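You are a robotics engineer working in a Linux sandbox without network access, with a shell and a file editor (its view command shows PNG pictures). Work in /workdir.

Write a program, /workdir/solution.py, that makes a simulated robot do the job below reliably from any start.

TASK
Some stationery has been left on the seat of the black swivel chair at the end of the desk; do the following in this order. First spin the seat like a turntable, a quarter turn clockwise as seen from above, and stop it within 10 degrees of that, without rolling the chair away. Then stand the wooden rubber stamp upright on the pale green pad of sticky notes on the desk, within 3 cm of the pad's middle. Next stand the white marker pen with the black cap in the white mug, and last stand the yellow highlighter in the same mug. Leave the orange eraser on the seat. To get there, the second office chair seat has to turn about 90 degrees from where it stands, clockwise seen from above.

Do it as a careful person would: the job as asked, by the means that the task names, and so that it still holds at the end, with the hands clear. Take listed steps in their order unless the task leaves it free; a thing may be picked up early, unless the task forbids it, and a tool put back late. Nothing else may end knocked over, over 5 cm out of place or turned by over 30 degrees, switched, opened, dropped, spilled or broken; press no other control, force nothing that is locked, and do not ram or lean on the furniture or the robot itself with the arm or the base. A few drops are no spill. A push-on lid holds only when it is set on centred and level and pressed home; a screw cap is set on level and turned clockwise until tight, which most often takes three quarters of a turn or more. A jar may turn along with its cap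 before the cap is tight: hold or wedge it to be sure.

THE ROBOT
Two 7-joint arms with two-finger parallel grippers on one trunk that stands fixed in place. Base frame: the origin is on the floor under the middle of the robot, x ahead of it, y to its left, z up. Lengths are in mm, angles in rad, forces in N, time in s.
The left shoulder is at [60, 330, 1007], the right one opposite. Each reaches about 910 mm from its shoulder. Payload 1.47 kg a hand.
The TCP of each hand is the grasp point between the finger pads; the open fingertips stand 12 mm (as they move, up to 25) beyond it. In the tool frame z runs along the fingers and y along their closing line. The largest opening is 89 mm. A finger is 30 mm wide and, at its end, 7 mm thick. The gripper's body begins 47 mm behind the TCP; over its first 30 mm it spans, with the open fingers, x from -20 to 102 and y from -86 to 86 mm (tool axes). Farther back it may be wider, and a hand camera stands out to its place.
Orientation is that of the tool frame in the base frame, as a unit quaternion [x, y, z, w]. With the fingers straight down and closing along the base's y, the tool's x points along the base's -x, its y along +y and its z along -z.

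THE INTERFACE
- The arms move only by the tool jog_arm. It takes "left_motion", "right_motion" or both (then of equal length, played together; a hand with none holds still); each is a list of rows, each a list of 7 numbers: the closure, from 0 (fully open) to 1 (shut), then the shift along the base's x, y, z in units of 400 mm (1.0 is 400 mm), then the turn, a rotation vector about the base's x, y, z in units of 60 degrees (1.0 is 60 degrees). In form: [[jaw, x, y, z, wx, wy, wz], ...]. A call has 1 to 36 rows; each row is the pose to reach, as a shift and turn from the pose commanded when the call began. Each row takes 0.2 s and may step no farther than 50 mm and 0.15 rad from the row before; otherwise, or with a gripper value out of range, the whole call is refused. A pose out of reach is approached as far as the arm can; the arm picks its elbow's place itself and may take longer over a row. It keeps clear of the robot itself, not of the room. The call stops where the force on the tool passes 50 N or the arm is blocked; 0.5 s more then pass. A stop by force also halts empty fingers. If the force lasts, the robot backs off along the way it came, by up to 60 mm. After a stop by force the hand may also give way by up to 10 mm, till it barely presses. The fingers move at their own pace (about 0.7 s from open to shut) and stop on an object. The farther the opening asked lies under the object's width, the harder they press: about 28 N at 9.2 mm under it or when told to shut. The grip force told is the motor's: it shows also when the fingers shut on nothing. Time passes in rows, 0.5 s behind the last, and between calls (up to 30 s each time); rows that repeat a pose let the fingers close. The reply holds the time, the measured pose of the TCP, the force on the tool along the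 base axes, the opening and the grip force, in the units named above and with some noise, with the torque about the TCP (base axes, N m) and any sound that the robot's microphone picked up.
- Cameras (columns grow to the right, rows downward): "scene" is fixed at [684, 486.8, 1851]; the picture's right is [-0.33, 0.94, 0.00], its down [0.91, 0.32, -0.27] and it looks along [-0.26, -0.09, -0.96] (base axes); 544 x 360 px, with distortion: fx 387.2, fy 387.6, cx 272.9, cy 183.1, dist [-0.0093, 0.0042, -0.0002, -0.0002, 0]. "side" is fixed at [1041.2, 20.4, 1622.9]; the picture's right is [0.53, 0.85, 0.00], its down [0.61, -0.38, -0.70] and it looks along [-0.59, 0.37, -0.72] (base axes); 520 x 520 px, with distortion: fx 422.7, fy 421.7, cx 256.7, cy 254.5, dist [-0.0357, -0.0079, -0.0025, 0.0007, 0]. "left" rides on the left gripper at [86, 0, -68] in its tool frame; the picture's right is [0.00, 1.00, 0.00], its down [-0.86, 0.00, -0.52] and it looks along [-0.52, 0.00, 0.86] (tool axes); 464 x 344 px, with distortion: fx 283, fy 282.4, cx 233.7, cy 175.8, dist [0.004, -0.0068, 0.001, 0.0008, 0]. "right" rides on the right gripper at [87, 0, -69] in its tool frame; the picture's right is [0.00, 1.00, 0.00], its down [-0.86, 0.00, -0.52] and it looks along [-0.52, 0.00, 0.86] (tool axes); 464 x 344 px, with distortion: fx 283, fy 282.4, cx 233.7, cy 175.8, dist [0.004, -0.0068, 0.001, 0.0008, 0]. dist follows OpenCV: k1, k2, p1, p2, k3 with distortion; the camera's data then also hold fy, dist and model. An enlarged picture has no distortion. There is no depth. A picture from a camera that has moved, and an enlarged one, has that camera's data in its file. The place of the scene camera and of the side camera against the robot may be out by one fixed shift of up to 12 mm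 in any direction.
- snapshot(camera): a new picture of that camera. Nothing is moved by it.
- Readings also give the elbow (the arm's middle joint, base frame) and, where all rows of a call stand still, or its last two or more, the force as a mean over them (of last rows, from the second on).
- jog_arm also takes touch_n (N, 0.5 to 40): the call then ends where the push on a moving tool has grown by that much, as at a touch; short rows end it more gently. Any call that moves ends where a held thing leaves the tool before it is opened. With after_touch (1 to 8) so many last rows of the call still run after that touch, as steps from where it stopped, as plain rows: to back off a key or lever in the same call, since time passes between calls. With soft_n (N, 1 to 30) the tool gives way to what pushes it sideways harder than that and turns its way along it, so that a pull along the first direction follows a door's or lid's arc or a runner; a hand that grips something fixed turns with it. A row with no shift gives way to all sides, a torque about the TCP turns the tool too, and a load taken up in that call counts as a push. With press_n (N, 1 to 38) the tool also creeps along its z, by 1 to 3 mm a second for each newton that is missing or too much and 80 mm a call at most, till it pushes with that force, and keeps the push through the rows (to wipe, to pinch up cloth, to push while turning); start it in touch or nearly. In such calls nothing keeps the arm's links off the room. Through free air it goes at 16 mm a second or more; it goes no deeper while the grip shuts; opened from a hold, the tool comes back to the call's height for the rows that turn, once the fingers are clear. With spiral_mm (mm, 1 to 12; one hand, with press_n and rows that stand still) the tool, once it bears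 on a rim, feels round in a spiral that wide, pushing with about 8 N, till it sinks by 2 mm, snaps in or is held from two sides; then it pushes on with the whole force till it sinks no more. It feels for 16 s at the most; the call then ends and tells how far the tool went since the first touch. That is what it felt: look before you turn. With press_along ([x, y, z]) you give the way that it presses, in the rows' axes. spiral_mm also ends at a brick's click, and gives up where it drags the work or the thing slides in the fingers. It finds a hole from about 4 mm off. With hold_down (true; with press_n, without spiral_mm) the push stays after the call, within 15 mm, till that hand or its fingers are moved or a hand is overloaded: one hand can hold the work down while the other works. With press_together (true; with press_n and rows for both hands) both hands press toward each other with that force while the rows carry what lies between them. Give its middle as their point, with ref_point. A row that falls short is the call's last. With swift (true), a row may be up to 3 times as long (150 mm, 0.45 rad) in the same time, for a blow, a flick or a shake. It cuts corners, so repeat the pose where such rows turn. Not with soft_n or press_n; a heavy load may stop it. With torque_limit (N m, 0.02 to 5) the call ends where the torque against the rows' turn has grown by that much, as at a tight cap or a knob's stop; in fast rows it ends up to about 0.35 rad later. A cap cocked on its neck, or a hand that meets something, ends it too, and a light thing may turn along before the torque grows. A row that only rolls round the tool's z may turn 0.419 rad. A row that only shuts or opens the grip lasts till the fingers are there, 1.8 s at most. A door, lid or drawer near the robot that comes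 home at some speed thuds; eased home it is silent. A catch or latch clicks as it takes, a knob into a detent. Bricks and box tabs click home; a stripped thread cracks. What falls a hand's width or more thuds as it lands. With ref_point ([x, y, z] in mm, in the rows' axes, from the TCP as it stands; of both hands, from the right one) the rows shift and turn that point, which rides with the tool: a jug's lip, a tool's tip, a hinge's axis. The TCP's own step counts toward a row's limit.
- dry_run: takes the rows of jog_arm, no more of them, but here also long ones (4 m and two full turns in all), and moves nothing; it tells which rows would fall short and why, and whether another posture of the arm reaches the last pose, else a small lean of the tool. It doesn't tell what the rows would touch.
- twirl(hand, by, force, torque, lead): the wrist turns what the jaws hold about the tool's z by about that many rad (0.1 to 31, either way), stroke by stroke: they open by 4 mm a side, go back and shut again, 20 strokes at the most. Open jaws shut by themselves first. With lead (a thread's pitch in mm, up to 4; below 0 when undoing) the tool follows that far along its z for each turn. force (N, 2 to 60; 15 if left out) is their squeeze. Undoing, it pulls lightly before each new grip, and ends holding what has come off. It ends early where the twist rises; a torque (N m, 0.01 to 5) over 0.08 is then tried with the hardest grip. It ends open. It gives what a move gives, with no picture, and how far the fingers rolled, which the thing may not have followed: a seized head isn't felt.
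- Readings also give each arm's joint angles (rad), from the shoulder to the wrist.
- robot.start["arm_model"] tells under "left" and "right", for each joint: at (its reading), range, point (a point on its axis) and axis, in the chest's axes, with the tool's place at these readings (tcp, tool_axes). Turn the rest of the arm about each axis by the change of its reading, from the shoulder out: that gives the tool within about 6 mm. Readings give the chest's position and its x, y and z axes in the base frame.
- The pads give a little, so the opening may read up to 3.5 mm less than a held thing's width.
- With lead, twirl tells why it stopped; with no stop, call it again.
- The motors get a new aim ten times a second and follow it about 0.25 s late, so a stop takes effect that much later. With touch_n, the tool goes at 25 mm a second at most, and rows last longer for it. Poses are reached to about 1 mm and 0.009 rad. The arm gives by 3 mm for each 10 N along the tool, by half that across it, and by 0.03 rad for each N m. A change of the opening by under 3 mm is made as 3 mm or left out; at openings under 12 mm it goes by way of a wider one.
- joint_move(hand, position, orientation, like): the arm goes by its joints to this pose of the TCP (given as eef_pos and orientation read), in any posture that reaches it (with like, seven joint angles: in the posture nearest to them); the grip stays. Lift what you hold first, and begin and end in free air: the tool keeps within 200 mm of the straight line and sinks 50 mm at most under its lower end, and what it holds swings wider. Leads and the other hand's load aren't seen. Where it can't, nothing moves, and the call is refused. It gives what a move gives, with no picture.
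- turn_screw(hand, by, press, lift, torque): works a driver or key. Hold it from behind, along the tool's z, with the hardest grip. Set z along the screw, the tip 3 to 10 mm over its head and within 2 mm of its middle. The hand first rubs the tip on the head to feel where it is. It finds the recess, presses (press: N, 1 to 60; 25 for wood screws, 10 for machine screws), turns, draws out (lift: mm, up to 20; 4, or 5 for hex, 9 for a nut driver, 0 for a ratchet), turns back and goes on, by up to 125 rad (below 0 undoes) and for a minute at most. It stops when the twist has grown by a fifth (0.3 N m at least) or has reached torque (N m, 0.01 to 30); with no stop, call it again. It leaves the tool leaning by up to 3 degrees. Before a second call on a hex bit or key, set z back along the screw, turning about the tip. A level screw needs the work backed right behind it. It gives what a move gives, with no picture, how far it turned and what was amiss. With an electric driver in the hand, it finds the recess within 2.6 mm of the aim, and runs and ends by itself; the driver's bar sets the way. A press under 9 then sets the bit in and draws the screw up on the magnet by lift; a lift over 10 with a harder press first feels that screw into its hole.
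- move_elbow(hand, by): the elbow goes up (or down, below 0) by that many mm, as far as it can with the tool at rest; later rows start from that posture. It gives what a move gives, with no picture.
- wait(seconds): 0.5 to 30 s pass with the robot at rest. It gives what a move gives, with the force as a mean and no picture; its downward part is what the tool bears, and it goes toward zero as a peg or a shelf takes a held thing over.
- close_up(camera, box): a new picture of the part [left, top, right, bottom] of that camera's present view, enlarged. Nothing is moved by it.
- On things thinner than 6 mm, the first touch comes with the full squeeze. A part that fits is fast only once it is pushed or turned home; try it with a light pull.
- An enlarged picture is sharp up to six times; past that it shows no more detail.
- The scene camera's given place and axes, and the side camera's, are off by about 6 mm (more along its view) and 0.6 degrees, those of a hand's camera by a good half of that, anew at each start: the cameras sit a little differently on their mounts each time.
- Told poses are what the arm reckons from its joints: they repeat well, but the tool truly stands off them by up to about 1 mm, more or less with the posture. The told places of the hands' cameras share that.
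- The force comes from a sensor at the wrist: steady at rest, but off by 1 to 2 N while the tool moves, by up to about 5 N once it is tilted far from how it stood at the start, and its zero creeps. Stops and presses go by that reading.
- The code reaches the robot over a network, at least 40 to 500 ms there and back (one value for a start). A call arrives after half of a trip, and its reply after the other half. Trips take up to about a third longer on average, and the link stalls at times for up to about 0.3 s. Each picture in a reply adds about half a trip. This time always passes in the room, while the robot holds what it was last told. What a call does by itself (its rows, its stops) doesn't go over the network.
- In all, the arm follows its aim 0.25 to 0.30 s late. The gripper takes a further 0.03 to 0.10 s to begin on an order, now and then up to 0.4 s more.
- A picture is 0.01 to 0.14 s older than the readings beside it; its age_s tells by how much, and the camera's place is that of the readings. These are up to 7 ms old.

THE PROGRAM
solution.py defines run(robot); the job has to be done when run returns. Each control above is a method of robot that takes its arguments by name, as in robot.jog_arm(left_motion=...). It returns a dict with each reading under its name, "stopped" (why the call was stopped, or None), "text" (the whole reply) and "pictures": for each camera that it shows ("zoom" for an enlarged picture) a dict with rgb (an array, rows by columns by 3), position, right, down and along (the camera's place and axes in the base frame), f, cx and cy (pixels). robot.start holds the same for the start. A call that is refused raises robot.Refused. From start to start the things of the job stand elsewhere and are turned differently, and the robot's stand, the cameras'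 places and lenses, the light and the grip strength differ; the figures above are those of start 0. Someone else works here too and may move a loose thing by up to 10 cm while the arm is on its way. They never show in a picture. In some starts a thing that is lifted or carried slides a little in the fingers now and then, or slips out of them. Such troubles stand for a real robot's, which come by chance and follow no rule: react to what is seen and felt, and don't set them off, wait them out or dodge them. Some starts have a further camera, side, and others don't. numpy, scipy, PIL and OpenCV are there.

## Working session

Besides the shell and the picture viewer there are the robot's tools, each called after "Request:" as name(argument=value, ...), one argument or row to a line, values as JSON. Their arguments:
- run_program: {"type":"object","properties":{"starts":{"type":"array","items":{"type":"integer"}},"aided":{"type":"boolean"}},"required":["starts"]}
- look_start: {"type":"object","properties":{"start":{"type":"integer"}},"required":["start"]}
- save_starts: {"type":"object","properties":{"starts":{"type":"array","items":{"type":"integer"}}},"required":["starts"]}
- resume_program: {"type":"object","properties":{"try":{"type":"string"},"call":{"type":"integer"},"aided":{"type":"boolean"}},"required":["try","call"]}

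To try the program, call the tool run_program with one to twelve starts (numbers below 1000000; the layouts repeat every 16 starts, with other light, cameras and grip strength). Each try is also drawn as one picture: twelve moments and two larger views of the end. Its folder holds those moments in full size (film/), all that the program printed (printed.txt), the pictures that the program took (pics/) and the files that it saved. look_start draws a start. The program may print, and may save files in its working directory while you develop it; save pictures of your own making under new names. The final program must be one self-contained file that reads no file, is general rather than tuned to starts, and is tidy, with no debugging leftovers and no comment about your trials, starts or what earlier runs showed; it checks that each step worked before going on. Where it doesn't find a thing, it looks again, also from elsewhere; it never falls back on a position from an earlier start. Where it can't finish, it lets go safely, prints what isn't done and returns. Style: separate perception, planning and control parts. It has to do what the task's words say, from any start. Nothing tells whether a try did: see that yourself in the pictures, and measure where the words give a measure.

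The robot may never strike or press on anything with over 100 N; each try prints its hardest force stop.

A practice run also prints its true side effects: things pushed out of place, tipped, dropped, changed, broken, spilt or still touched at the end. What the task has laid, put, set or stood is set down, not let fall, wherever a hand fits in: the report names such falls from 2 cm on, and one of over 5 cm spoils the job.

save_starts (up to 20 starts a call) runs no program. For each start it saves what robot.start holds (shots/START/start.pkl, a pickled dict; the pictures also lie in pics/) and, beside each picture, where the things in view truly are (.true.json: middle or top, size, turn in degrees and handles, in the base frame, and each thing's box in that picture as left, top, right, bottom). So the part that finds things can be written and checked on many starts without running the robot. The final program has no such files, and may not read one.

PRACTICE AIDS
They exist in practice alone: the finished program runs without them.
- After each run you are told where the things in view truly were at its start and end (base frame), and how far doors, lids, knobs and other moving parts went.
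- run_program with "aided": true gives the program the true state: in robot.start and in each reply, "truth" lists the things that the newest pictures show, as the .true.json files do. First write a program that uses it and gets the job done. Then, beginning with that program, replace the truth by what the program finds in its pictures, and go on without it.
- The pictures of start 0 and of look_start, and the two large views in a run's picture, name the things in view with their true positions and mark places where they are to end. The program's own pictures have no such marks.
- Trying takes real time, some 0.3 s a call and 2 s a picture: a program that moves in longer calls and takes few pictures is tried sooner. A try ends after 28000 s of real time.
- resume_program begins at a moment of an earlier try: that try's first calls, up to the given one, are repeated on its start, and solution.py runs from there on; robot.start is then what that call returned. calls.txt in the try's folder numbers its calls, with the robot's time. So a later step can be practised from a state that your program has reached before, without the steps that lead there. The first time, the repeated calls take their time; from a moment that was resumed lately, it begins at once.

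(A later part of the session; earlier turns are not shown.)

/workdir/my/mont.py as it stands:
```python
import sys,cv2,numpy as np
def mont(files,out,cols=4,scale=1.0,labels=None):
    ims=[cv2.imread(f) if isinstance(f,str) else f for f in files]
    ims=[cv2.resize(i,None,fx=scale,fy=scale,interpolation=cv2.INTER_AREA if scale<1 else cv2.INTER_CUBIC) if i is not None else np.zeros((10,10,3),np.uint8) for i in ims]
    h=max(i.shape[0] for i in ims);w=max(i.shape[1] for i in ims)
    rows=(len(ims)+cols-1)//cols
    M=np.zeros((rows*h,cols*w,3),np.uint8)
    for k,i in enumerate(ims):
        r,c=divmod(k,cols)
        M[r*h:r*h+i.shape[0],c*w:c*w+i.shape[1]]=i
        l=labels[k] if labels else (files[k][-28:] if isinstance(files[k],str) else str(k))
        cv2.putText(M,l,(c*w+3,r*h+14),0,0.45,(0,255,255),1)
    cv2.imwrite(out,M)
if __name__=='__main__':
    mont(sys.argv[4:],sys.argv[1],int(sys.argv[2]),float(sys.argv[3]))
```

View /workdir/my/m1.png

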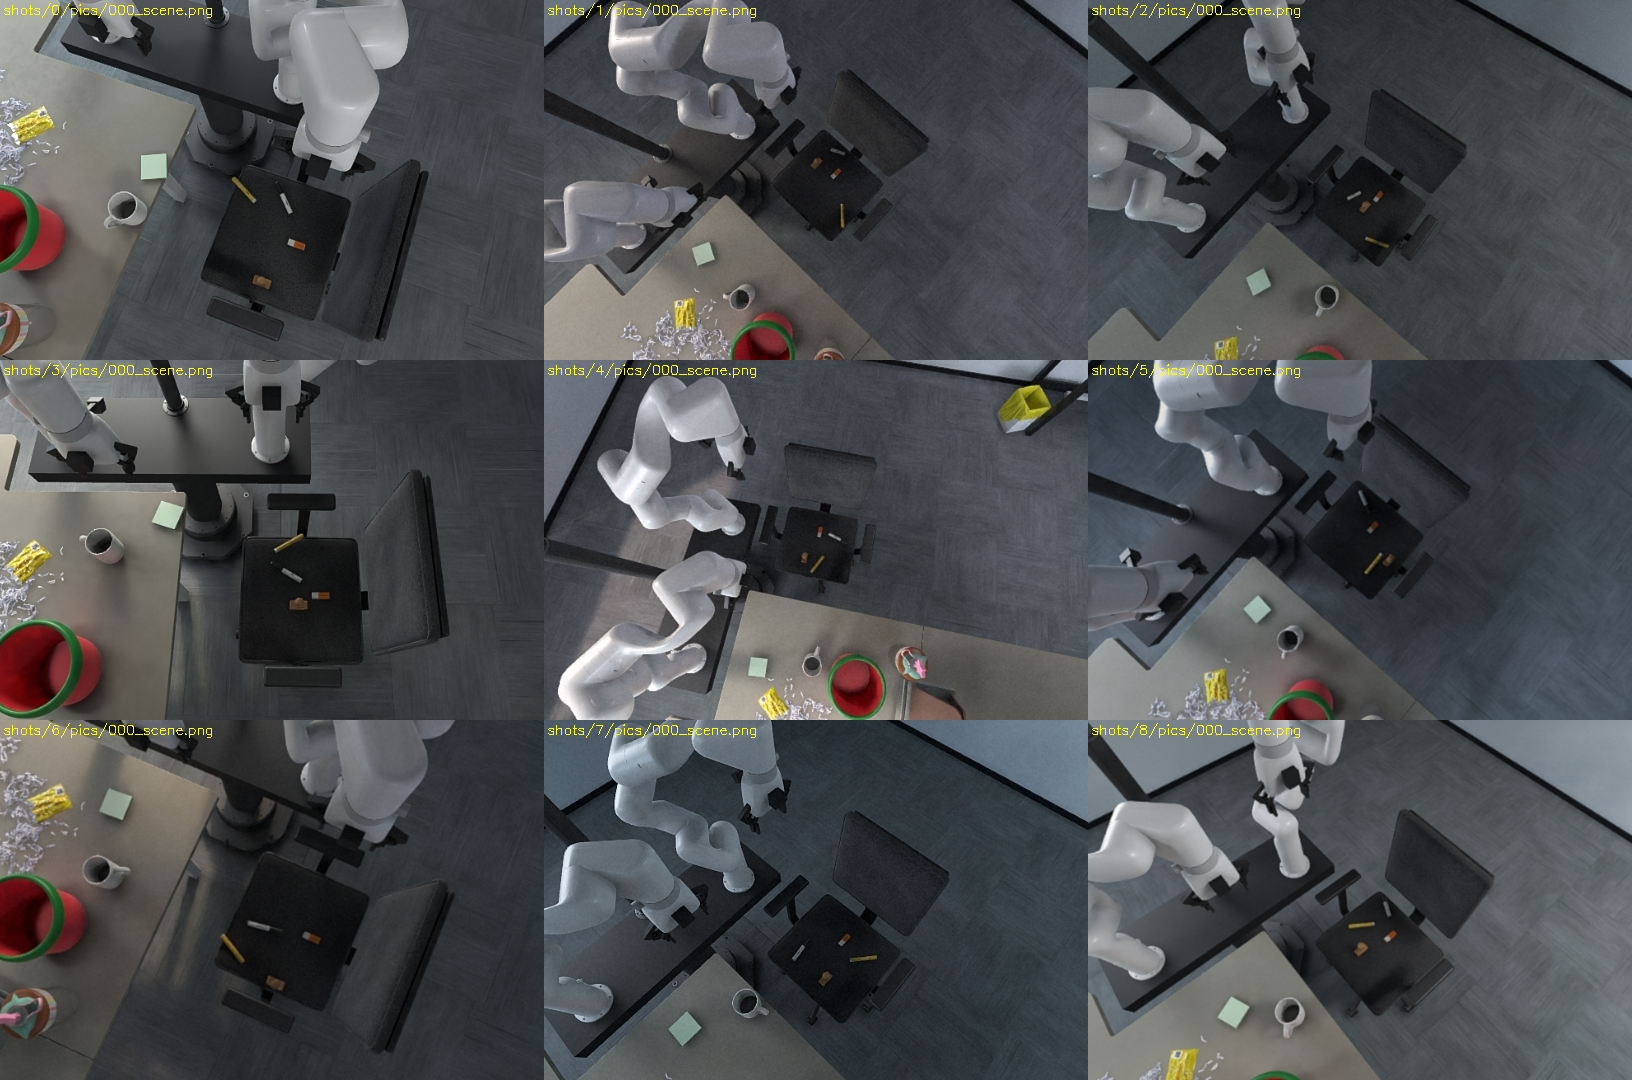

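View /workdir/my/m2.png

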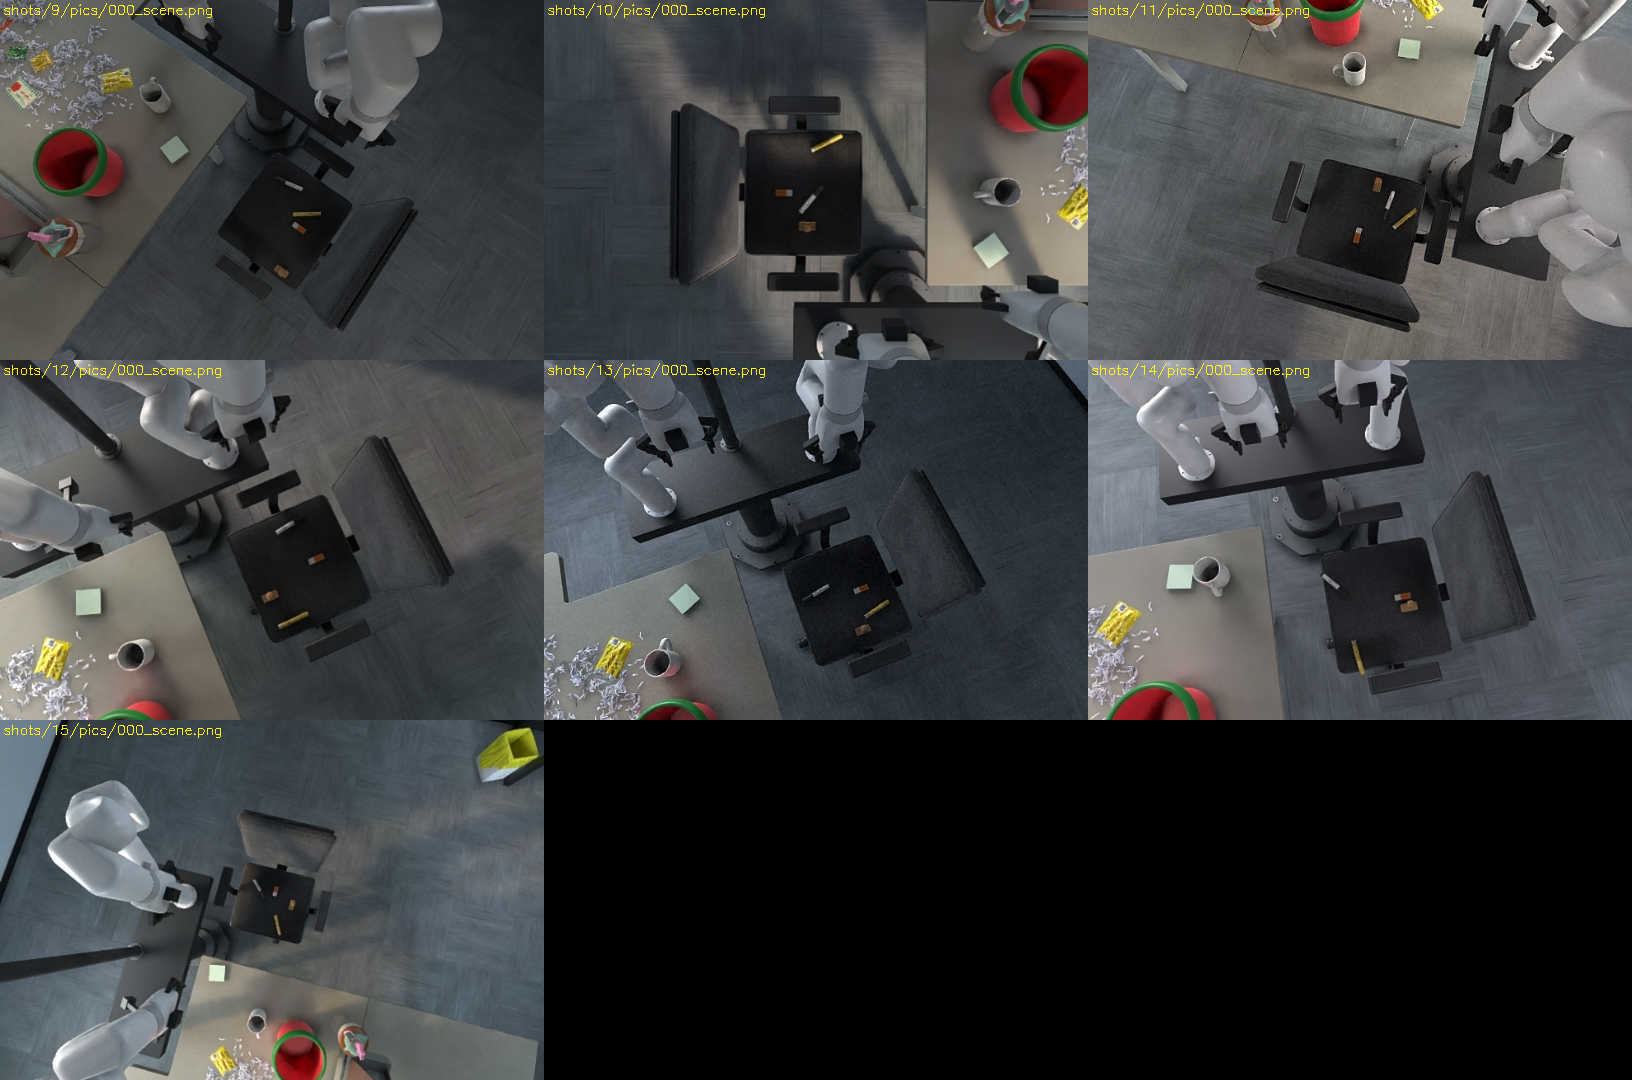

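```bash
cd /workdir; cat > my/tab.py <<'E'
import json,glob,pickle,sys,numpy as np
def truth(s):
    T={}
    for f in glob.glob(f'shots/{s}/pics/*.true.json'):
        for t in json.load(open(f))['things']: T[t['name']]=t
    return T
if __name__=='__main__':
  for s in sys.argv[1:]:
    T=truth(s); d=pickle.load(open(f'shots/{s}/start.pkl','rb'))
    print('==',s,list(d['pictures']),'L',d['left_eef_pos'],d['left_orientation'],'R',d['right_eef_pos'],'chest',d['chest position'],d['chest axes'][0], 'sh',d['arm_model']['left']['point'][0])
    print('   LJ',d['left_joint angles'],'scene',d['pictures']['scene']['position'],d['pictures']['scene']['f'],d['pictures']['left']['f'],d['pictures']['left']['rgb'].shape)
    for n in sorted(T):
        t=T[n]
        print('   ',n[:14],{k:v for k,v in t.items() if k not in('name','box','moves','axis','shut_open')})
E
python3 my/tab.py {0..15}
```

```text
== 0 ['scene', 'right', 'left', 'side'] L [444.8, 489.0, 1201.0] [0.001, 1.0, 0.0, -0.001] R [318.6, 31.3, 1176.9] chest [0.2, -0.0, 1007.0] [1.0, -0.0002, 0.0] sh [60.0, 330.0, 0.0]
   LJ [-0.614, -0.112, 0.201, 1.48, 0.023, 1.772, 2.728] scene [ 684.   486.8 1851. ] 387.2 283.0 (344, 464, 3)
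    highlighter {'centre': [375.0, 262.0, 474.0], 'size': [122.0, 17.0, 17.0], 'yaw': -118.0, 'tilt': 0, 'foot_top_z': [466.0, 483.0]}
    marker pen {'centre': [356.0, 414.0, 475.0], 'size': [135.0, 20.0, 18.0], 'yaw': -136.0, 'tilt': 0, 'foot_top_z': [466.0, 484.0]}
    mug {'centre': [626.0, 23.0, 797.0], 'size': [116.0, 78.0, 95.0], 'yaw': -27.0, 'tilt': 0, 'foot_top_z': [750.0, 845.0], 'handles': [[674.0, -2.0, 805.0]]}
    rubber stamp {'centre': [663.0, 439.0, 505.0], 'size': [62.0, 32.0, 78.0], 'yaw': -90.0, 'tilt': 0, 'foot_top_z': [466.0, 544.0], 'handles': [[663.0, 439.0, 527.0]]}
    second office  {'centre': [500.0, 550.0, 591.0], 'handles': [[500.0, 709.0, 1009.0]], 'pivot': [500.0, 450.0, 360.0], 'now': 90.0}
    sticky notes {'centre': [463.0, 28.0, 755.0], 'size': [76.0, 76.0, 10.0], 'yaw': 25.0, 'tilt': 0, 'foot_top_z': [750.0, 760.0]}
== 1 ['scene', 'right', 'left', 'side'] L [295.7, 425.1, 1205.5] [0.0, 1.0, 0.0, 0.0] R [319.0, 30.6, 1176.4] chest [-0.1, -0.1, 1006.9] [1.0, -0.0002, 0.0] sh [60.0, 330.0, 0.0]
   LJ [-0.86, -0.649, 0.246, 1.88, 0.155, 1.892, 2.527] scene [ 591.9  250.5 1956.5] 279.9 283.0 (344, 464, 3)
    highlighter {'centre': [677.0, 369.0, 474.0], 'size': [122.0, 17.0, 17.0], 'yaw': -46.0, 'tilt': 0, 'foot_top_z': [466.0, 483.0]}
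    marker pen {'centre': [445.0, 613.0, 475.0], 'size': [135.0, 20.0, 18.0], 'yaw': 25.0, 'tilt': 0, 'foot_top_z': [466.0, 484.0]}
    mug {'centre': [576.0, -173.0, 797.0], 'size': [116.0, 78.0, 95.0], 'yaw': -143.0, 'tilt': 0, 'foot_top_z': [750.0, 845.0], 'handles': [[533.0, -206.0, 805.0]]}
    rubber stamp {'centre': [386.0, 480.0, 505.0], 'size': [62.0, 32.0, 78.0], 'yaw': -90.0, 'tilt': 0, 'foot_top_z': [466.0, 544.0], 'handles': [[386.0, 480.0, 527.0]]}
    second office  {'centre': [500.0, 550.0, 591.0], 'handles': [[500.0, 709.0, 1009.0]], 'pivot': [500.0, 450.0, 360.0], 'now': 90.0}
    sticky notes {'centre': [347.0, -170.0, 755.0], 'size': [76.0, 76.0, 10.0], 'yaw': 64.0, 'tilt': 0, 'foot_top_z': [750.0, 760.0]}
== 2 ['scene', 'right', 'left', 'side'] L [315.6, 231.3, 1238.5] [0.0, 1.0, -0.001, 0.0] R [312.4, -68.9, 1239.0] chest [0.1, -0.1, 1007.1] [1.0, -0.0002, 0.0] sh [60.0, 330.0, 0.0]
   LJ [1.087, -0.571, -0.382, 1.691, -0.22, 1.977, -2.47] scene [ 767.   -41.8 1911.9] 273.2 283.0 (344, 464, 3)
    highlighter {'centre': [742.0, 115.0, 474.0], 'size': [122.0, 17.0, 17.0], 'yaw': 19.0, 'tilt': 0, 'foot_top_z': [466.0, 483.0]}
    marker pen {'centre': [484.0, 215.0, 475.0], 'size': [135.0, 20.0, 18.0], 'yaw': -114.0, 'tilt': 0, 'foot_top_z': [466.0, 484.0]}
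    mug {'centre': [727.0, -208.0, 797.0], 'size': [116.0, 78.0, 95.0], 'yaw': -79.0, 'tilt': 0, 'foot_top_z': [750.0, 845.0], 'handles': [[738.0, -260.0, 805.0]]}
    rubber stamp {'centre': [579.0, 221.0, 505.0], 'size': [62.0, 32.0, 78.0], 'yaw': -90.0, 'tilt': 0, 'foot_top_z': [466.0, 544.0], 'handles': [[579.0, 221.0, 527.0]]}
    second office  {'centre': [600.0, 350.0, 591.0], 'handles': [[600.0, 509.0, 1009.0]], 'pivot': [600.0, 250.0, 360.0], 'now': 90.0}
    sticky notes {'centre': [475.0, -328.0, 755.0], 'size': [76.0, 76.0, 10.0], 'yaw': 158.0, 'tilt': 0, 'foot_top_z': [750.0, 760.0]}
== 3 ['scene', 'right', 'left', 'side'] L [302.0, 351.0, 1236.3] [0.0, 1.0, 0.0, 0.0] R [391.9, 8.1, 1176.6] chest [-0.0, 0.1, 1007.1] [1.0, 0.0, 0.0] sh [60.0, 330.0, 0.0]
   LJ [1.328, -0.88, -0.506, 1.712, -0.476, 2.187, -2.442] scene [ 799.5  370.7 1904.9] 409.0 283.0 (344, 464, 3)
    highlighter {'centre': [303.0, 397.0, 474.0], 'size': [122.0, 17.0, 17.0], 'yaw': 121.0, 'tilt': 0, 'foot_top_z': [466.0, 483.0]}
    marker pen {'centre': [415.0, 391.0, 475.0], 'size': [135.0, 20.0, 18.0], 'yaw': -121.0, 'tilt': 0, 'foot_top_z': [466.0, 484.0]}
    mug {'centre': [429.0, -157.0, 797.0], 'size': [116.0, 78.0, 95.0], 'yaw': -106.0, 'tilt': 0, 'foot_top_z': [750.0, 845.0], 'handles': [[415.0, -209.0, 805.0]]}
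    rubber stamp {'centre': [535.0, 432.0, 505.0], 'size': [62.0, 32.0, 78.0], 'yaw': -90.0, 'tilt': 0, 'foot_top_z': [466.0, 544.0], 'handles': [[535.0, 432.0, 527.0]]}
    second office  {'centre': [500.0, 550.0, 591.0], 'handles': [[500.0, 710.0, 1009.0]], 'pivot': [500.0, 450.0, 360.0], 'now': 90.0}
    sticky notes {'centre': [315.0, 19.0, 755.0], 'size': [76.0, 76.0, 10.0], 'yaw': 73.0, 'tilt': 0, 'foot_top_z': [750.0, 760.0]}
== 4 ['scene', 'right', 'left', 'side'] L [257.9, 384.3, 1275.8] [0.002, 1.0, 0.001, 0.0] R [318.2, 29.8, 1177.4] chest [0.0, -0.1, 1007.0] [1.0, -0.0002, 0.0] sh [60.0, 330.0, 0.0]
   LJ [-1.056, -0.677, 0.304, 1.613, 0.227, 2.169, 2.45] scene [ 560.2   -4.7 1967.5] 248.5 283.0 (344, 464, 3)
    highlighter {'centre': [524.0, 254.0, 474.0], 'size': [122.0, 17.0, 17.0], 'yaw': 64.0, 'tilt': 0, 'foot_top_z': [466.0, 483.0]}
    marker pen {'centre': [618.0, 438.0, 475.0], 'size': [135.0, 20.0, 18.0], 'yaw': -17.0, 'tilt': 0, 'foot_top_z': [466.0, 484.0]}
    mug {'centre': [602.0, -219.0, 797.0], 'size': [116.0, 78.0, 95.0], 'yaw': 79.0, 'tilt': 0, 'foot_top_z': [750.0, 845.0], 'handles': [[613.0, -166.0, 805.0]]}
    rubber stamp {'centre': [441.0, 278.0, 505.0], 'size': [62.0, 32.0, 78.0], 'yaw': -90.0, 'tilt': 0, 'foot_top_z': [466.0, 544.0], 'handles': [[441.0, 278.0, 527.0]]}
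    second office  {'centre': [500.0, 500.0, 591.0], 'handles': [[500.0, 659.0, 1009.0]], 'pivot': [500.0, 400.0, 360.0], 'now': 90.0}
    sticky notes {'centre': [364.0, -304.0, 755.0], 'size': [76.0, 76.0, 10.0], 'yaw': 5.0, 'tilt': 0, 'foot_top_z': [750.0, 760.0]}
== 5 ['scene', 'right', 'left', 'side'] L [375.8, 516.3, 1238.0] [0.0, 1.0, 0.0, 0.0] R [320.5, 7.5, 1247.5] chest [-0.1, 0.1, 1007.0] [1.0, 0.0, 0.0] sh [60.0, 330.0, 0.0]
   LJ [-1.005, -0.232, 0.368, 1.464, 0.087, 1.892, 2.522] scene [ 592.4  286.7 1921.3] 293.8 283.0 (344, 464, 3)
    highlighter {'centre': [622.0, 375.0, 474.0], 'size': [122.0, 17.0, 17.0], 'yaw': -88.0, 'tilt': 0, 'foot_top_z': [466.0, 483.0]}
    marker pen {'centre': [384.0, 581.0, 475.0], 'size': [135.0, 20.0, 18.0], 'yaw': -25.0, 'tilt': 0, 'foot_top_z': [466.0, 484.0]}
    mug {'centre': [569.0, -73.0, 797.0], 'size': [116.0, 78.0, 95.0], 'yaw': -67.0, 'tilt': 0, 'foot_top_z': [750.0, 845.0], 'handles': [[590.0, -123.0, 805.0]]}
    rubber stamp {'centre': [668.0, 436.0, 505.0], 'size': [62.0, 32.0, 78.0], 'yaw': -90.0, 'tilt': 0, 'foot_top_z': [466.0, 544.0], 'handles': [[668.0, 436.0, 527.0]]}
    second office  {'centre': [500.0, 550.0, 591.0], 'handles': [[500.0, 710.0, 1009.0]], 'pivot': [500.0, 450.0, 360.0], 'now': 90.0}
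    sticky notes {'centre': [389.0, -74.0, 755.0], 'size': [76.0, 76.0, 10.0], 'yaw': -6.0, 'tilt': 0, 'foot_top_z': [750.0, 760.0]}
== 6 ['scene', 'right', 'left', 'side'] L [349.9, 444.5, 1233.5] [0.0, 1.0, 0.0, 0.0] R [316.6, 48.9, 1177.7] chest [-0.1, -0.1, 1007.0] [1.0, -0.0002, 0.0] sh [60.0, 330.0, 0.0]
   LJ [-0.721, -0.41, 0.222, 1.639, 0.093, 1.901, 2.655] scene [ 602.3  415.2 1937.2] 407.0 283.0 (344, 464, 3)
    highlighter {'centre': [649.0, 269.0, 474.0], 'size': [122.0, 17.0, 17.0], 'yaw': 63.0, 'tilt': 0, 'foot_top_z': [466.0, 483.0]}
    marker pen {'centre': [535.0, 342.0, 475.0], 'size': [135.0, 20.0, 18.0], 'yaw': 99.0, 'tilt': 0, 'foot_top_z': [466.0, 484.0]}
    mug {'centre': [582.0, -105.0, 797.0], 'size': [116.0, 78.0, 95.0], 'yaw': 119.0, 'tilt': 0, 'foot_top_z': [750.0, 845.0], 'handles': [[557.0, -58.0, 805.0]]}
    rubber stamp {'centre': [698.0, 457.0, 505.0], 'size': [62.0, 32.0, 78.0], 'yaw': -90.0, 'tilt': 0, 'foot_top_z': [466.0, 544.0], 'handles': [[698.0, 457.0, 527.0]]}
    second office  {'centre': [500.0, 550.0, 591.0], 'handles': [[500.0, 709.0, 1009.0]], 'pivot': [500.0, 450.0, 360.0], 'now': 90.0}
    sticky notes {'centre': [389.0, -201.0, 755.0], 'size': [76.0, 76.0, 10.0], 'yaw': -176.0, 'tilt': 0, 'foot_top_z': [750.0, 760.0]}
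== 7 ['scene', 'right', 'left', 'side'] L [259.8, 383.9, 1219.4] [0.0, 1.0, -0.001, 0.0] R [317.1, 50.0, 1177.3] chest [0.0, 0.0, 1006.9] [1.0, -0.0002, 0.0] sh [60.0, 330.0, 0.0]
   LJ [-0.918, -0.782, 0.264, 1.883, 0.206, 2.016, 2.503] scene [ 744.    35.6 1890.2] 327.4 283.0 (344, 464, 3)
    highlighter {'centre': [620.0, 498.0, 474.0], 'size': [122.0, 17.0, 17.0], 'yaw': 48.0, 'tilt': 0, 'foot_top_z': [466.0, 483.0]}
    marker pen {'centre': [385.0, 342.0, 475.0], 'size': [135.0, 20.0, 18.0], 'yaw': 97.0, 'tilt': 0, 'foot_top_z': [466.0, 484.0]}
    mug {'centre': [482.0, 25.0, 797.0], 'size': [116.0, 78.0, 95.0], 'yaw': 19.0, 'tilt': 0, 'foot_top_z': [750.0, 845.0], 'handles': [[533.0, 42.0, 805.0]]}
    rubber stamp {'centre': [554.0, 315.0, 505.0], 'size': [62.0, 32.0, 78.0], 'yaw': -90.0, 'tilt': 0, 'foot_top_z': [466.0, 544.0], 'handles': [[554.0, 315.0, 527.0]]}
    second office  {'centre': [500.0, 550.0, 591.0], 'handles': [[500.0, 709.0, 1009.0]], 'pivot': [500.0, 450.0, 360.0], 'now': 90.0}
    sticky notes {'centre': [360.0, -171.0, 755.0], 'size': [76.0, 76.0, 10.0], 'yaw': 179.0, 'tilt': 0, 'foot_top_z': [750.0, 760.0]}
== 8 ['scene', 'right', 'left', 'side'] L [263.6, 288.8, 1290.9] [-0.001, 1.0, 0.002, -0.001] R [319.1, 34.9, 1176.9] chest [-0.0, 0.2, 1007.1] [1.0, -0.0002, 0.0] sh [60.0, 330.0, 0.0]
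   LJ [1.403, -0.717, -0.408, 1.503, -0.353, 2.285, -2.288] scene [ 833.6   36.9 1875.5] 317.7 283.0 (344, 464, 3)
    highlighter {'centre': [368.0, 445.0, 474.0], 'size': [122.0, 17.0, 17.0], 'yaw': -124.0, 'tilt': 0, 'foot_top_z': [466.0, 483.0]}
    marker pen {'centre': [369.0, 607.0, 475.0], 'size': [135.0, 20.0, 18.0], 'yaw': 153.0, 'tilt': 0, 'foot_top_z': [466.0, 484.0]}
    mug {'centre': [575.0, -40.0, 797.0], 'size': [116.0, 78.0, 95.0], 'yaw': -44.0, 'tilt': 0, 'foot_top_z': [750.0, 845.0], 'handles': [[613.0, -77.0, 805.0]]}
    rubber stamp {'centre': [461.0, 361.0, 505.0], 'size': [62.0, 32.0, 78.0], 'yaw': -90.0, 'tilt': 0, 'foot_top_z': [466.0, 544.0], 'handles': [[461.0, 361.0, 527.0]]}
    second office  {'centre': [500.0, 550.0, 591.0], 'handles': [[500.0, 709.0, 1009.0]], 'pivot': [500.0, 450.0, 360.0], 'now': 90.0}
    sticky notes {'centre': [424.0, -174.0, 755.0], 'size': [76.0, 76.0, 10.0], 'yaw': -67.0, 'tilt': 0, 'foot_top_z': [750.0, 760.0]}
== 9 ['scene', 'right', 'left', 'side'] L [306.8, 453.1, 1212.4] [0.0, 1.0, 0.0, 0.0] R [320.1, 18.3, 1202.4] chest [-0.0, -0.1, 1007.1] [1.0, 0.0, 0.0] sh [60.0, 330.0, 0.0]
   LJ [-0.927, -0.571, 0.26, 1.812, 0.147, 1.883, 2.478] scene [ 611.   451.9 1941.3] 330.8 283.0 (344, 464, 3)
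    highlighter {'centre': [431.0, 503.0, 474.0], 'size': [122.0, 17.0, 17.0], 'yaw': -53.0, 'tilt': 0, 'foot_top_z': [466.0, 483.0]}
    marker pen {'centre': [363.0, 365.0, 475.0], 'size': [135.0, 20.0, 18.0], 'yaw': -79.0, 'tilt': 0, 'foot_top_z': [466.0, 484.0]}
    mug {'centre': [427.0, -204.0, 797.0], 'size': [116.0, 78.0, 95.0], 'yaw': -138.0, 'tilt': 0, 'foot_top_z': [750.0, 845.0], 'handles': [[387.0, -240.0, 805.0]]}
    rubber stamp {'centre': [695.0, 552.0, 505.0], 'size': [62.0, 32.0, 78.0], 'yaw': -90.0, 'tilt': 0, 'foot_top_z': [466.0, 544.0], 'handles': [[695.0, 552.0, 527.0]]}
    second office  {'centre': [500.0, 550.0, 591.0], 'handles': [[500.0, 710.0, 1009.0]], 'pivot': [500.0, 450.0, 360.0], 'now': 90.0}
    sticky notes {'centre': [551.0, -36.0, 755.0], 'size': [76.0, 76.0, 10.0], 'yaw': -16.0, 'tilt': 0, 'foot_top_z': [750.0, 760.0]}
== 10 ['scene', 'right', 'left', 'side'] L [265.2, 288.1, 1234.1] [0.0, 1.0, 0.0, 0.0] R [318.5, 30.8, 1177.2] chest [0.1, -0.1, 1007.2] [1.0, -0.0002, 0.0] sh [60.0, 330.0, 0.0]
   LJ [1.119, -0.801, -0.347, 1.805, -0.284, 2.089, -2.414] scene [ 519.7  408.1 1928.1] 399.6 283.0 (344, 464, 3)
    highlighter {'centre': [683.0, 357.0, 474.0], 'size': [122.0, 17.0, 17.0], 'yaw': -63.0, 'tilt': 0, 'foot_top_z': [466.0, 483.0]}
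    marker pen {'centre': [475.0, 411.0, 475.0], 'size': [135.0, 20.0, 18.0], 'yaw': -40.0, 'tilt': 0, 'foot_top_z': [466.0, 484.0]}
    mug {'centre': [509.0, -107.0, 797.0], 'size': [116.0, 78.0, 95.0], 'yaw': 98.0, 'tilt': 0, 'foot_top_z': [750.0, 845.0], 'handles': [[501.0, -54.0, 805.0]]}
    rubber stamp {'centre': [379.0, 425.0, 505.0], 'size': [62.0, 32.0, 78.0], 'yaw': -90.0, 'tilt': 0, 'foot_top_z': [466.0, 544.0], 'handles': [[379.0, 425.0, 527.0]]}
    second office  {'centre': [500.0, 550.0, 591.0], 'handles': [[500.0, 709.0, 1009.0]], 'pivot': [500.0, 450.0, 360.0], 'now': 90.0}
    sticky notes {'centre': [337.0, -120.0, 755.0], 'size': [76.0, 76.0, 10.0], 'yaw': 126.0, 'tilt': 0, 'foot_top_z': [750.0, 760.0]}
== 11 ['scene', 'right', 'left', 'side'] L [262.2, 290.8, 1293.5] [0.0, 1.0, 0.0, 0.0] R [319.6, 5.4, 1224.1] chest [0.1, -0.1, 1006.8] [1.0, -0.0002, 0.0] sh [60.0, 330.0, 0.0]
   LJ [1.037, -0.634, -0.323, 1.513, -0.239, 2.224, -2.515] scene [ 468.8  544.1 1899. ] 345.6 283.0 (344, 464, 3)
    highlighter {'centre': [329.0, 344.0, 474.0], 'size': [122.0, 17.0, 17.0], 'yaw': -126.0, 'tilt': 0, 'foot_top_z': [466.0, 483.0]}
    marker pen {'centre': [410.0, 306.0, 475.0], 'size': [135.0, 20.0, 18.0], 'yaw': 84.0, 'tilt': 0, 'foot_top_z': [466.0, 484.0]}
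    mug {'centre': [670.0, -65.0, 797.0], 'size': [116.0, 78.0, 95.0], 'yaw': 22.0, 'tilt': 0, 'foot_top_z': [750.0, 845.0], 'handles': [[719.0, -45.0, 805.0]]}
    rubber stamp {'centre': [473.0, 234.0, 505.0], 'size': [62.0, 32.0, 78.0], 'yaw': -90.0, 'tilt': 0, 'foot_top_z': [466.0, 544.0], 'handles': [[473.0, 234.0, 527.0]]}
    second office  {'centre': [500.0, 500.0, 591.0], 'handles': [[500.0, 659.0, 1009.0]], 'pivot': [500.0, 400.0, 360.0], 'now': 90.0}
    sticky notes {'centre': [486.0, -230.0, 755.0], 'size': [76.0, 76.0, 10.0], 'yaw': -175.0, 'tilt': 0, 'foot_top_z': [750.0, 760.0]}
== 12 ['scene', 'right', 'left', 'side'] L [258.2, 384.4, 1242.0] [0.0, 1.0, 0.0, 0.0] R [318.7, 33.3, 1176.6] chest [0.0, -0.2, 1007.0] [1.0, -0.0002, 0.0] sh [60.0, 330.0, 0.0]
   LJ [-0.913, -0.735, 0.255, 1.784, 0.194, 2.068, 2.513] scene [ 560.9  303.5 1968.4] 384.5 283.0 (344, 464, 3)
    highlighter {'centre': [676.0, 335.0, 474.0], 'size': [122.0, 17.0, 17.0], 'yaw': 91.0, 'tilt': 0, 'foot_top_z': [466.0, 483.0]}
    marker pen {'centre': [337.0, 471.0, 475.0], 'size': [135.0, 20.0, 18.0], 'yaw': 98.0, 'tilt': 0, 'foot_top_z': [466.0, 484.0]}
    mug {'centre': [550.0, -148.0, 797.0], 'size': [116.0, 78.0, 95.0], 'yaw': -109.0, 'tilt': 0, 'foot_top_z': [750.0, 845.0], 'handles': [[533.0, -199.0, 805.0]]}
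    rubber stamp {'centre': [559.0, 291.0, 505.0], 'size': [62.0, 32.0, 78.0], 'yaw': -90.0, 'tilt': 0, 'foot_top_z': [466.0, 544.0], 'handles': [[559.0, 291.0, 527.0]]}
    second office  {'centre': [500.0, 550.0, 591.0], 'handles': [[500.0, 709.0, 1009.0]], 'pivot': [500.0, 450.0, 360.0], 'now': 90.0}
    sticky notes {'centre': [350.0, -227.0, 755.0], 'size': [76.0, 76.0, 10.0], 'yaw': 71.0, 'tilt': 0, 'foot_top_z': [750.0, 760.0]}
== 13 ['scene', 'right', 'left', 'side'] L [395.3, 242.1, 1225.9] [-0.001, 1.0, 0.0, 0.0] R [308.3, -86.2, 1281.5] chest [-0.1, 0.2, 1007.1] [1.0, -0.0002, 0.0] sh [60.0, 330.0, 0.0]
   LJ [1.431, -0.497, -0.737, 1.571, -0.349, 1.932, -2.508] scene [ 842.3   25.2 1935.5] 347.7 283.0 (344, 464, 3)
    highlighter {'centre': [702.0, 337.0, 474.0], 'size': [122.0, 17.0, 17.0], 'yaw': 102.0, 'tilt': 0, 'foot_top_z': [466.0, 483.0]}
    marker pen {'centre': [547.0, 124.0, 475.0], 'size': [135.0, 20.0, 18.0], 'yaw': -79.0, 'tilt': 0, 'foot_top_z': [466.0, 484.0]}
    mug {'centre': [634.0, -417.0, 797.0], 'size': [116.0, 78.0, 95.0], 'yaw': 158.0, 'tilt': 0, 'foot_top_z': [750.0, 845.0], 'handles': [[584.0, -397.0, 805.0]]}
    rubber stamp {'centre': [761.0, 248.0, 505.0], 'size': [62.0, 32.0, 78.0], 'yaw': -90.0, 'tilt': 0, 'foot_top_z': [466.0, 544.0], 'handles': [[761.0, 248.0, 527.0]]}
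    second office  {'centre': [600.0, 350.0, 591.0], 'handles': [[600.0, 509.0, 1009.0]], 'pivot': [600.0, 250.0, 360.0], 'now': 90.0}
    sticky notes {'centre': [462.0, -327.0, 755.0], 'size': [76.0, 76.0, 10.0], 'yaw': -65.0, 'tilt': 0, 'foot_top_z': [750.0, 760.0]}
== 14 ['scene', 'right', 'left', 'side'] L [336.2, 200.7, 1257.4] [0.002, 1.0, 0.003, 0.001] R [318.6, -27.2, 1176.9] chest [-0.1, 0.0, 1006.9] [1.0, 0.0, 0.0] sh [60.0, 330.0, 0.0]
   LJ [0.887, -0.391, -0.279, 1.534, -0.12, 1.981, -2.566] scene [ 842.5  107.4 1914.6] 381.6 283.0 (344, 464, 3)
    highlighter {'centre': [786.0, 102.0, 474.0], 'size': [122.0, 17.0, 17.0], 'yaw': 5.0, 'tilt': 0, 'foot_top_z': [466.0, 483.0]}
    marker pen {'centre': [508.0, 63.0, 475.0], 'size': [135.0, 20.0, 18.0], 'yaw': 40.0, 'tilt': 0, 'foot_top_z': [466.0, 484.0]}
    mug {'centre': [496.0, -280.0, 797.0], 'size': [116.0, 78.0, 95.0], 'yaw': 13.0, 'tilt': 0, 'foot_top_z': [750.0, 845.0], 'handles': [[549.0, -268.0, 805.0]]}
    rubber stamp {'centre': [643.0, 325.0, 505.0], 'size': [62.0, 32.0, 78.0], 'yaw': -90.0, 'tilt': 0, 'foot_top_z': [466.0, 544.0], 'handles': [[643.0, 325.0, 527.0]]}
    second office  {'centre': [600.0, 350.0, 591.0], 'handles': [[600.0, 510.0, 1009.0]], 'pivot': [600.0, 250.0, 360.0], 'now': 90.0}
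    sticky notes {'centre': [457.0, -397.0, 755.0], 'size': [76.0, 76.0, 10.0], 'yaw': -10.0, 'tilt': 0, 'foot_top_z': [750.0, 760.0]}
== 15 ['scene', 'right', 'left', 'side'] L [251.3, 299.5, 1292.7] [0.002, 1.0, 0.0, 0.0] R [320.8, 1.1, 1230.2] chest [0.0, 0.0, 1006.9] [1.0, -0.0002, 0.0] sh [60.0, 330.0, 0.0]
   LJ [1.016, -0.667, -0.305, 1.532, -0.237, 2.238, -2.52] scene [ 560.1  289.2 1955.4] 237.0 283.0 (344, 464, 3)
    highlighter {'centre': [563.0, 307.0, 474.0], 'size': [122.0, 17.0, 17.0], 'yaw': 116.0, 'tilt': 0, 'foot_top_z': [466.0, 483.0]}
    marker pen {'centre': [392.0, 503.0, 475.0], 'size': [135.0, 20.0, 18.0], 'yaw': -45.0, 'tilt': 0, 'foot_top_z': [466.0, 484.0]}
    mug {'centre': [583.0, -166.0, 797.0], 'size': [116.0, 78.0, 95.0], 'yaw': -68.0, 'tilt': 0, 'foot_top_z': [750.0, 845.0], 'handles': [[602.0, -216.0, 805.0]]}
    rubber stamp {'centre': [620.0, 450.0, 505.0], 'size': [62.0, 32.0, 78.0], 'yaw': -90.0, 'tilt': 0, 'foot_top_z': [466.0, 544.0], 'handles': [[620.0, 450.0, 527.0]]}
    second office  {'centre': [500.0, 550.0, 591.0], 'handles': [[500.0, 709.0, 1009.0]], 'pivot': [500.0, 450.0, 360.0], 'now': 90.0}
    sticky notes {'centre': [329.0, 1.0, 755.0], 'size': [76.0, 76.0, 10.0], 'yaw': 101.0, 'tilt': 0, 'foot_top_z': [750.0, 760.0]}
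```

```bash
cd /workdir; python3 my/mont.py my/m1.png 4 0.9 shots/{0..15}/pics/000_left.png
python3 my/mont.py my/m2.png 4 0.8 shots/{0..15}/pics/000_side.png; python3 my/mont.py my/m3.png 4 0.9 shots/{0..15}/pics/000_right.png
```

```text
(no output)
```

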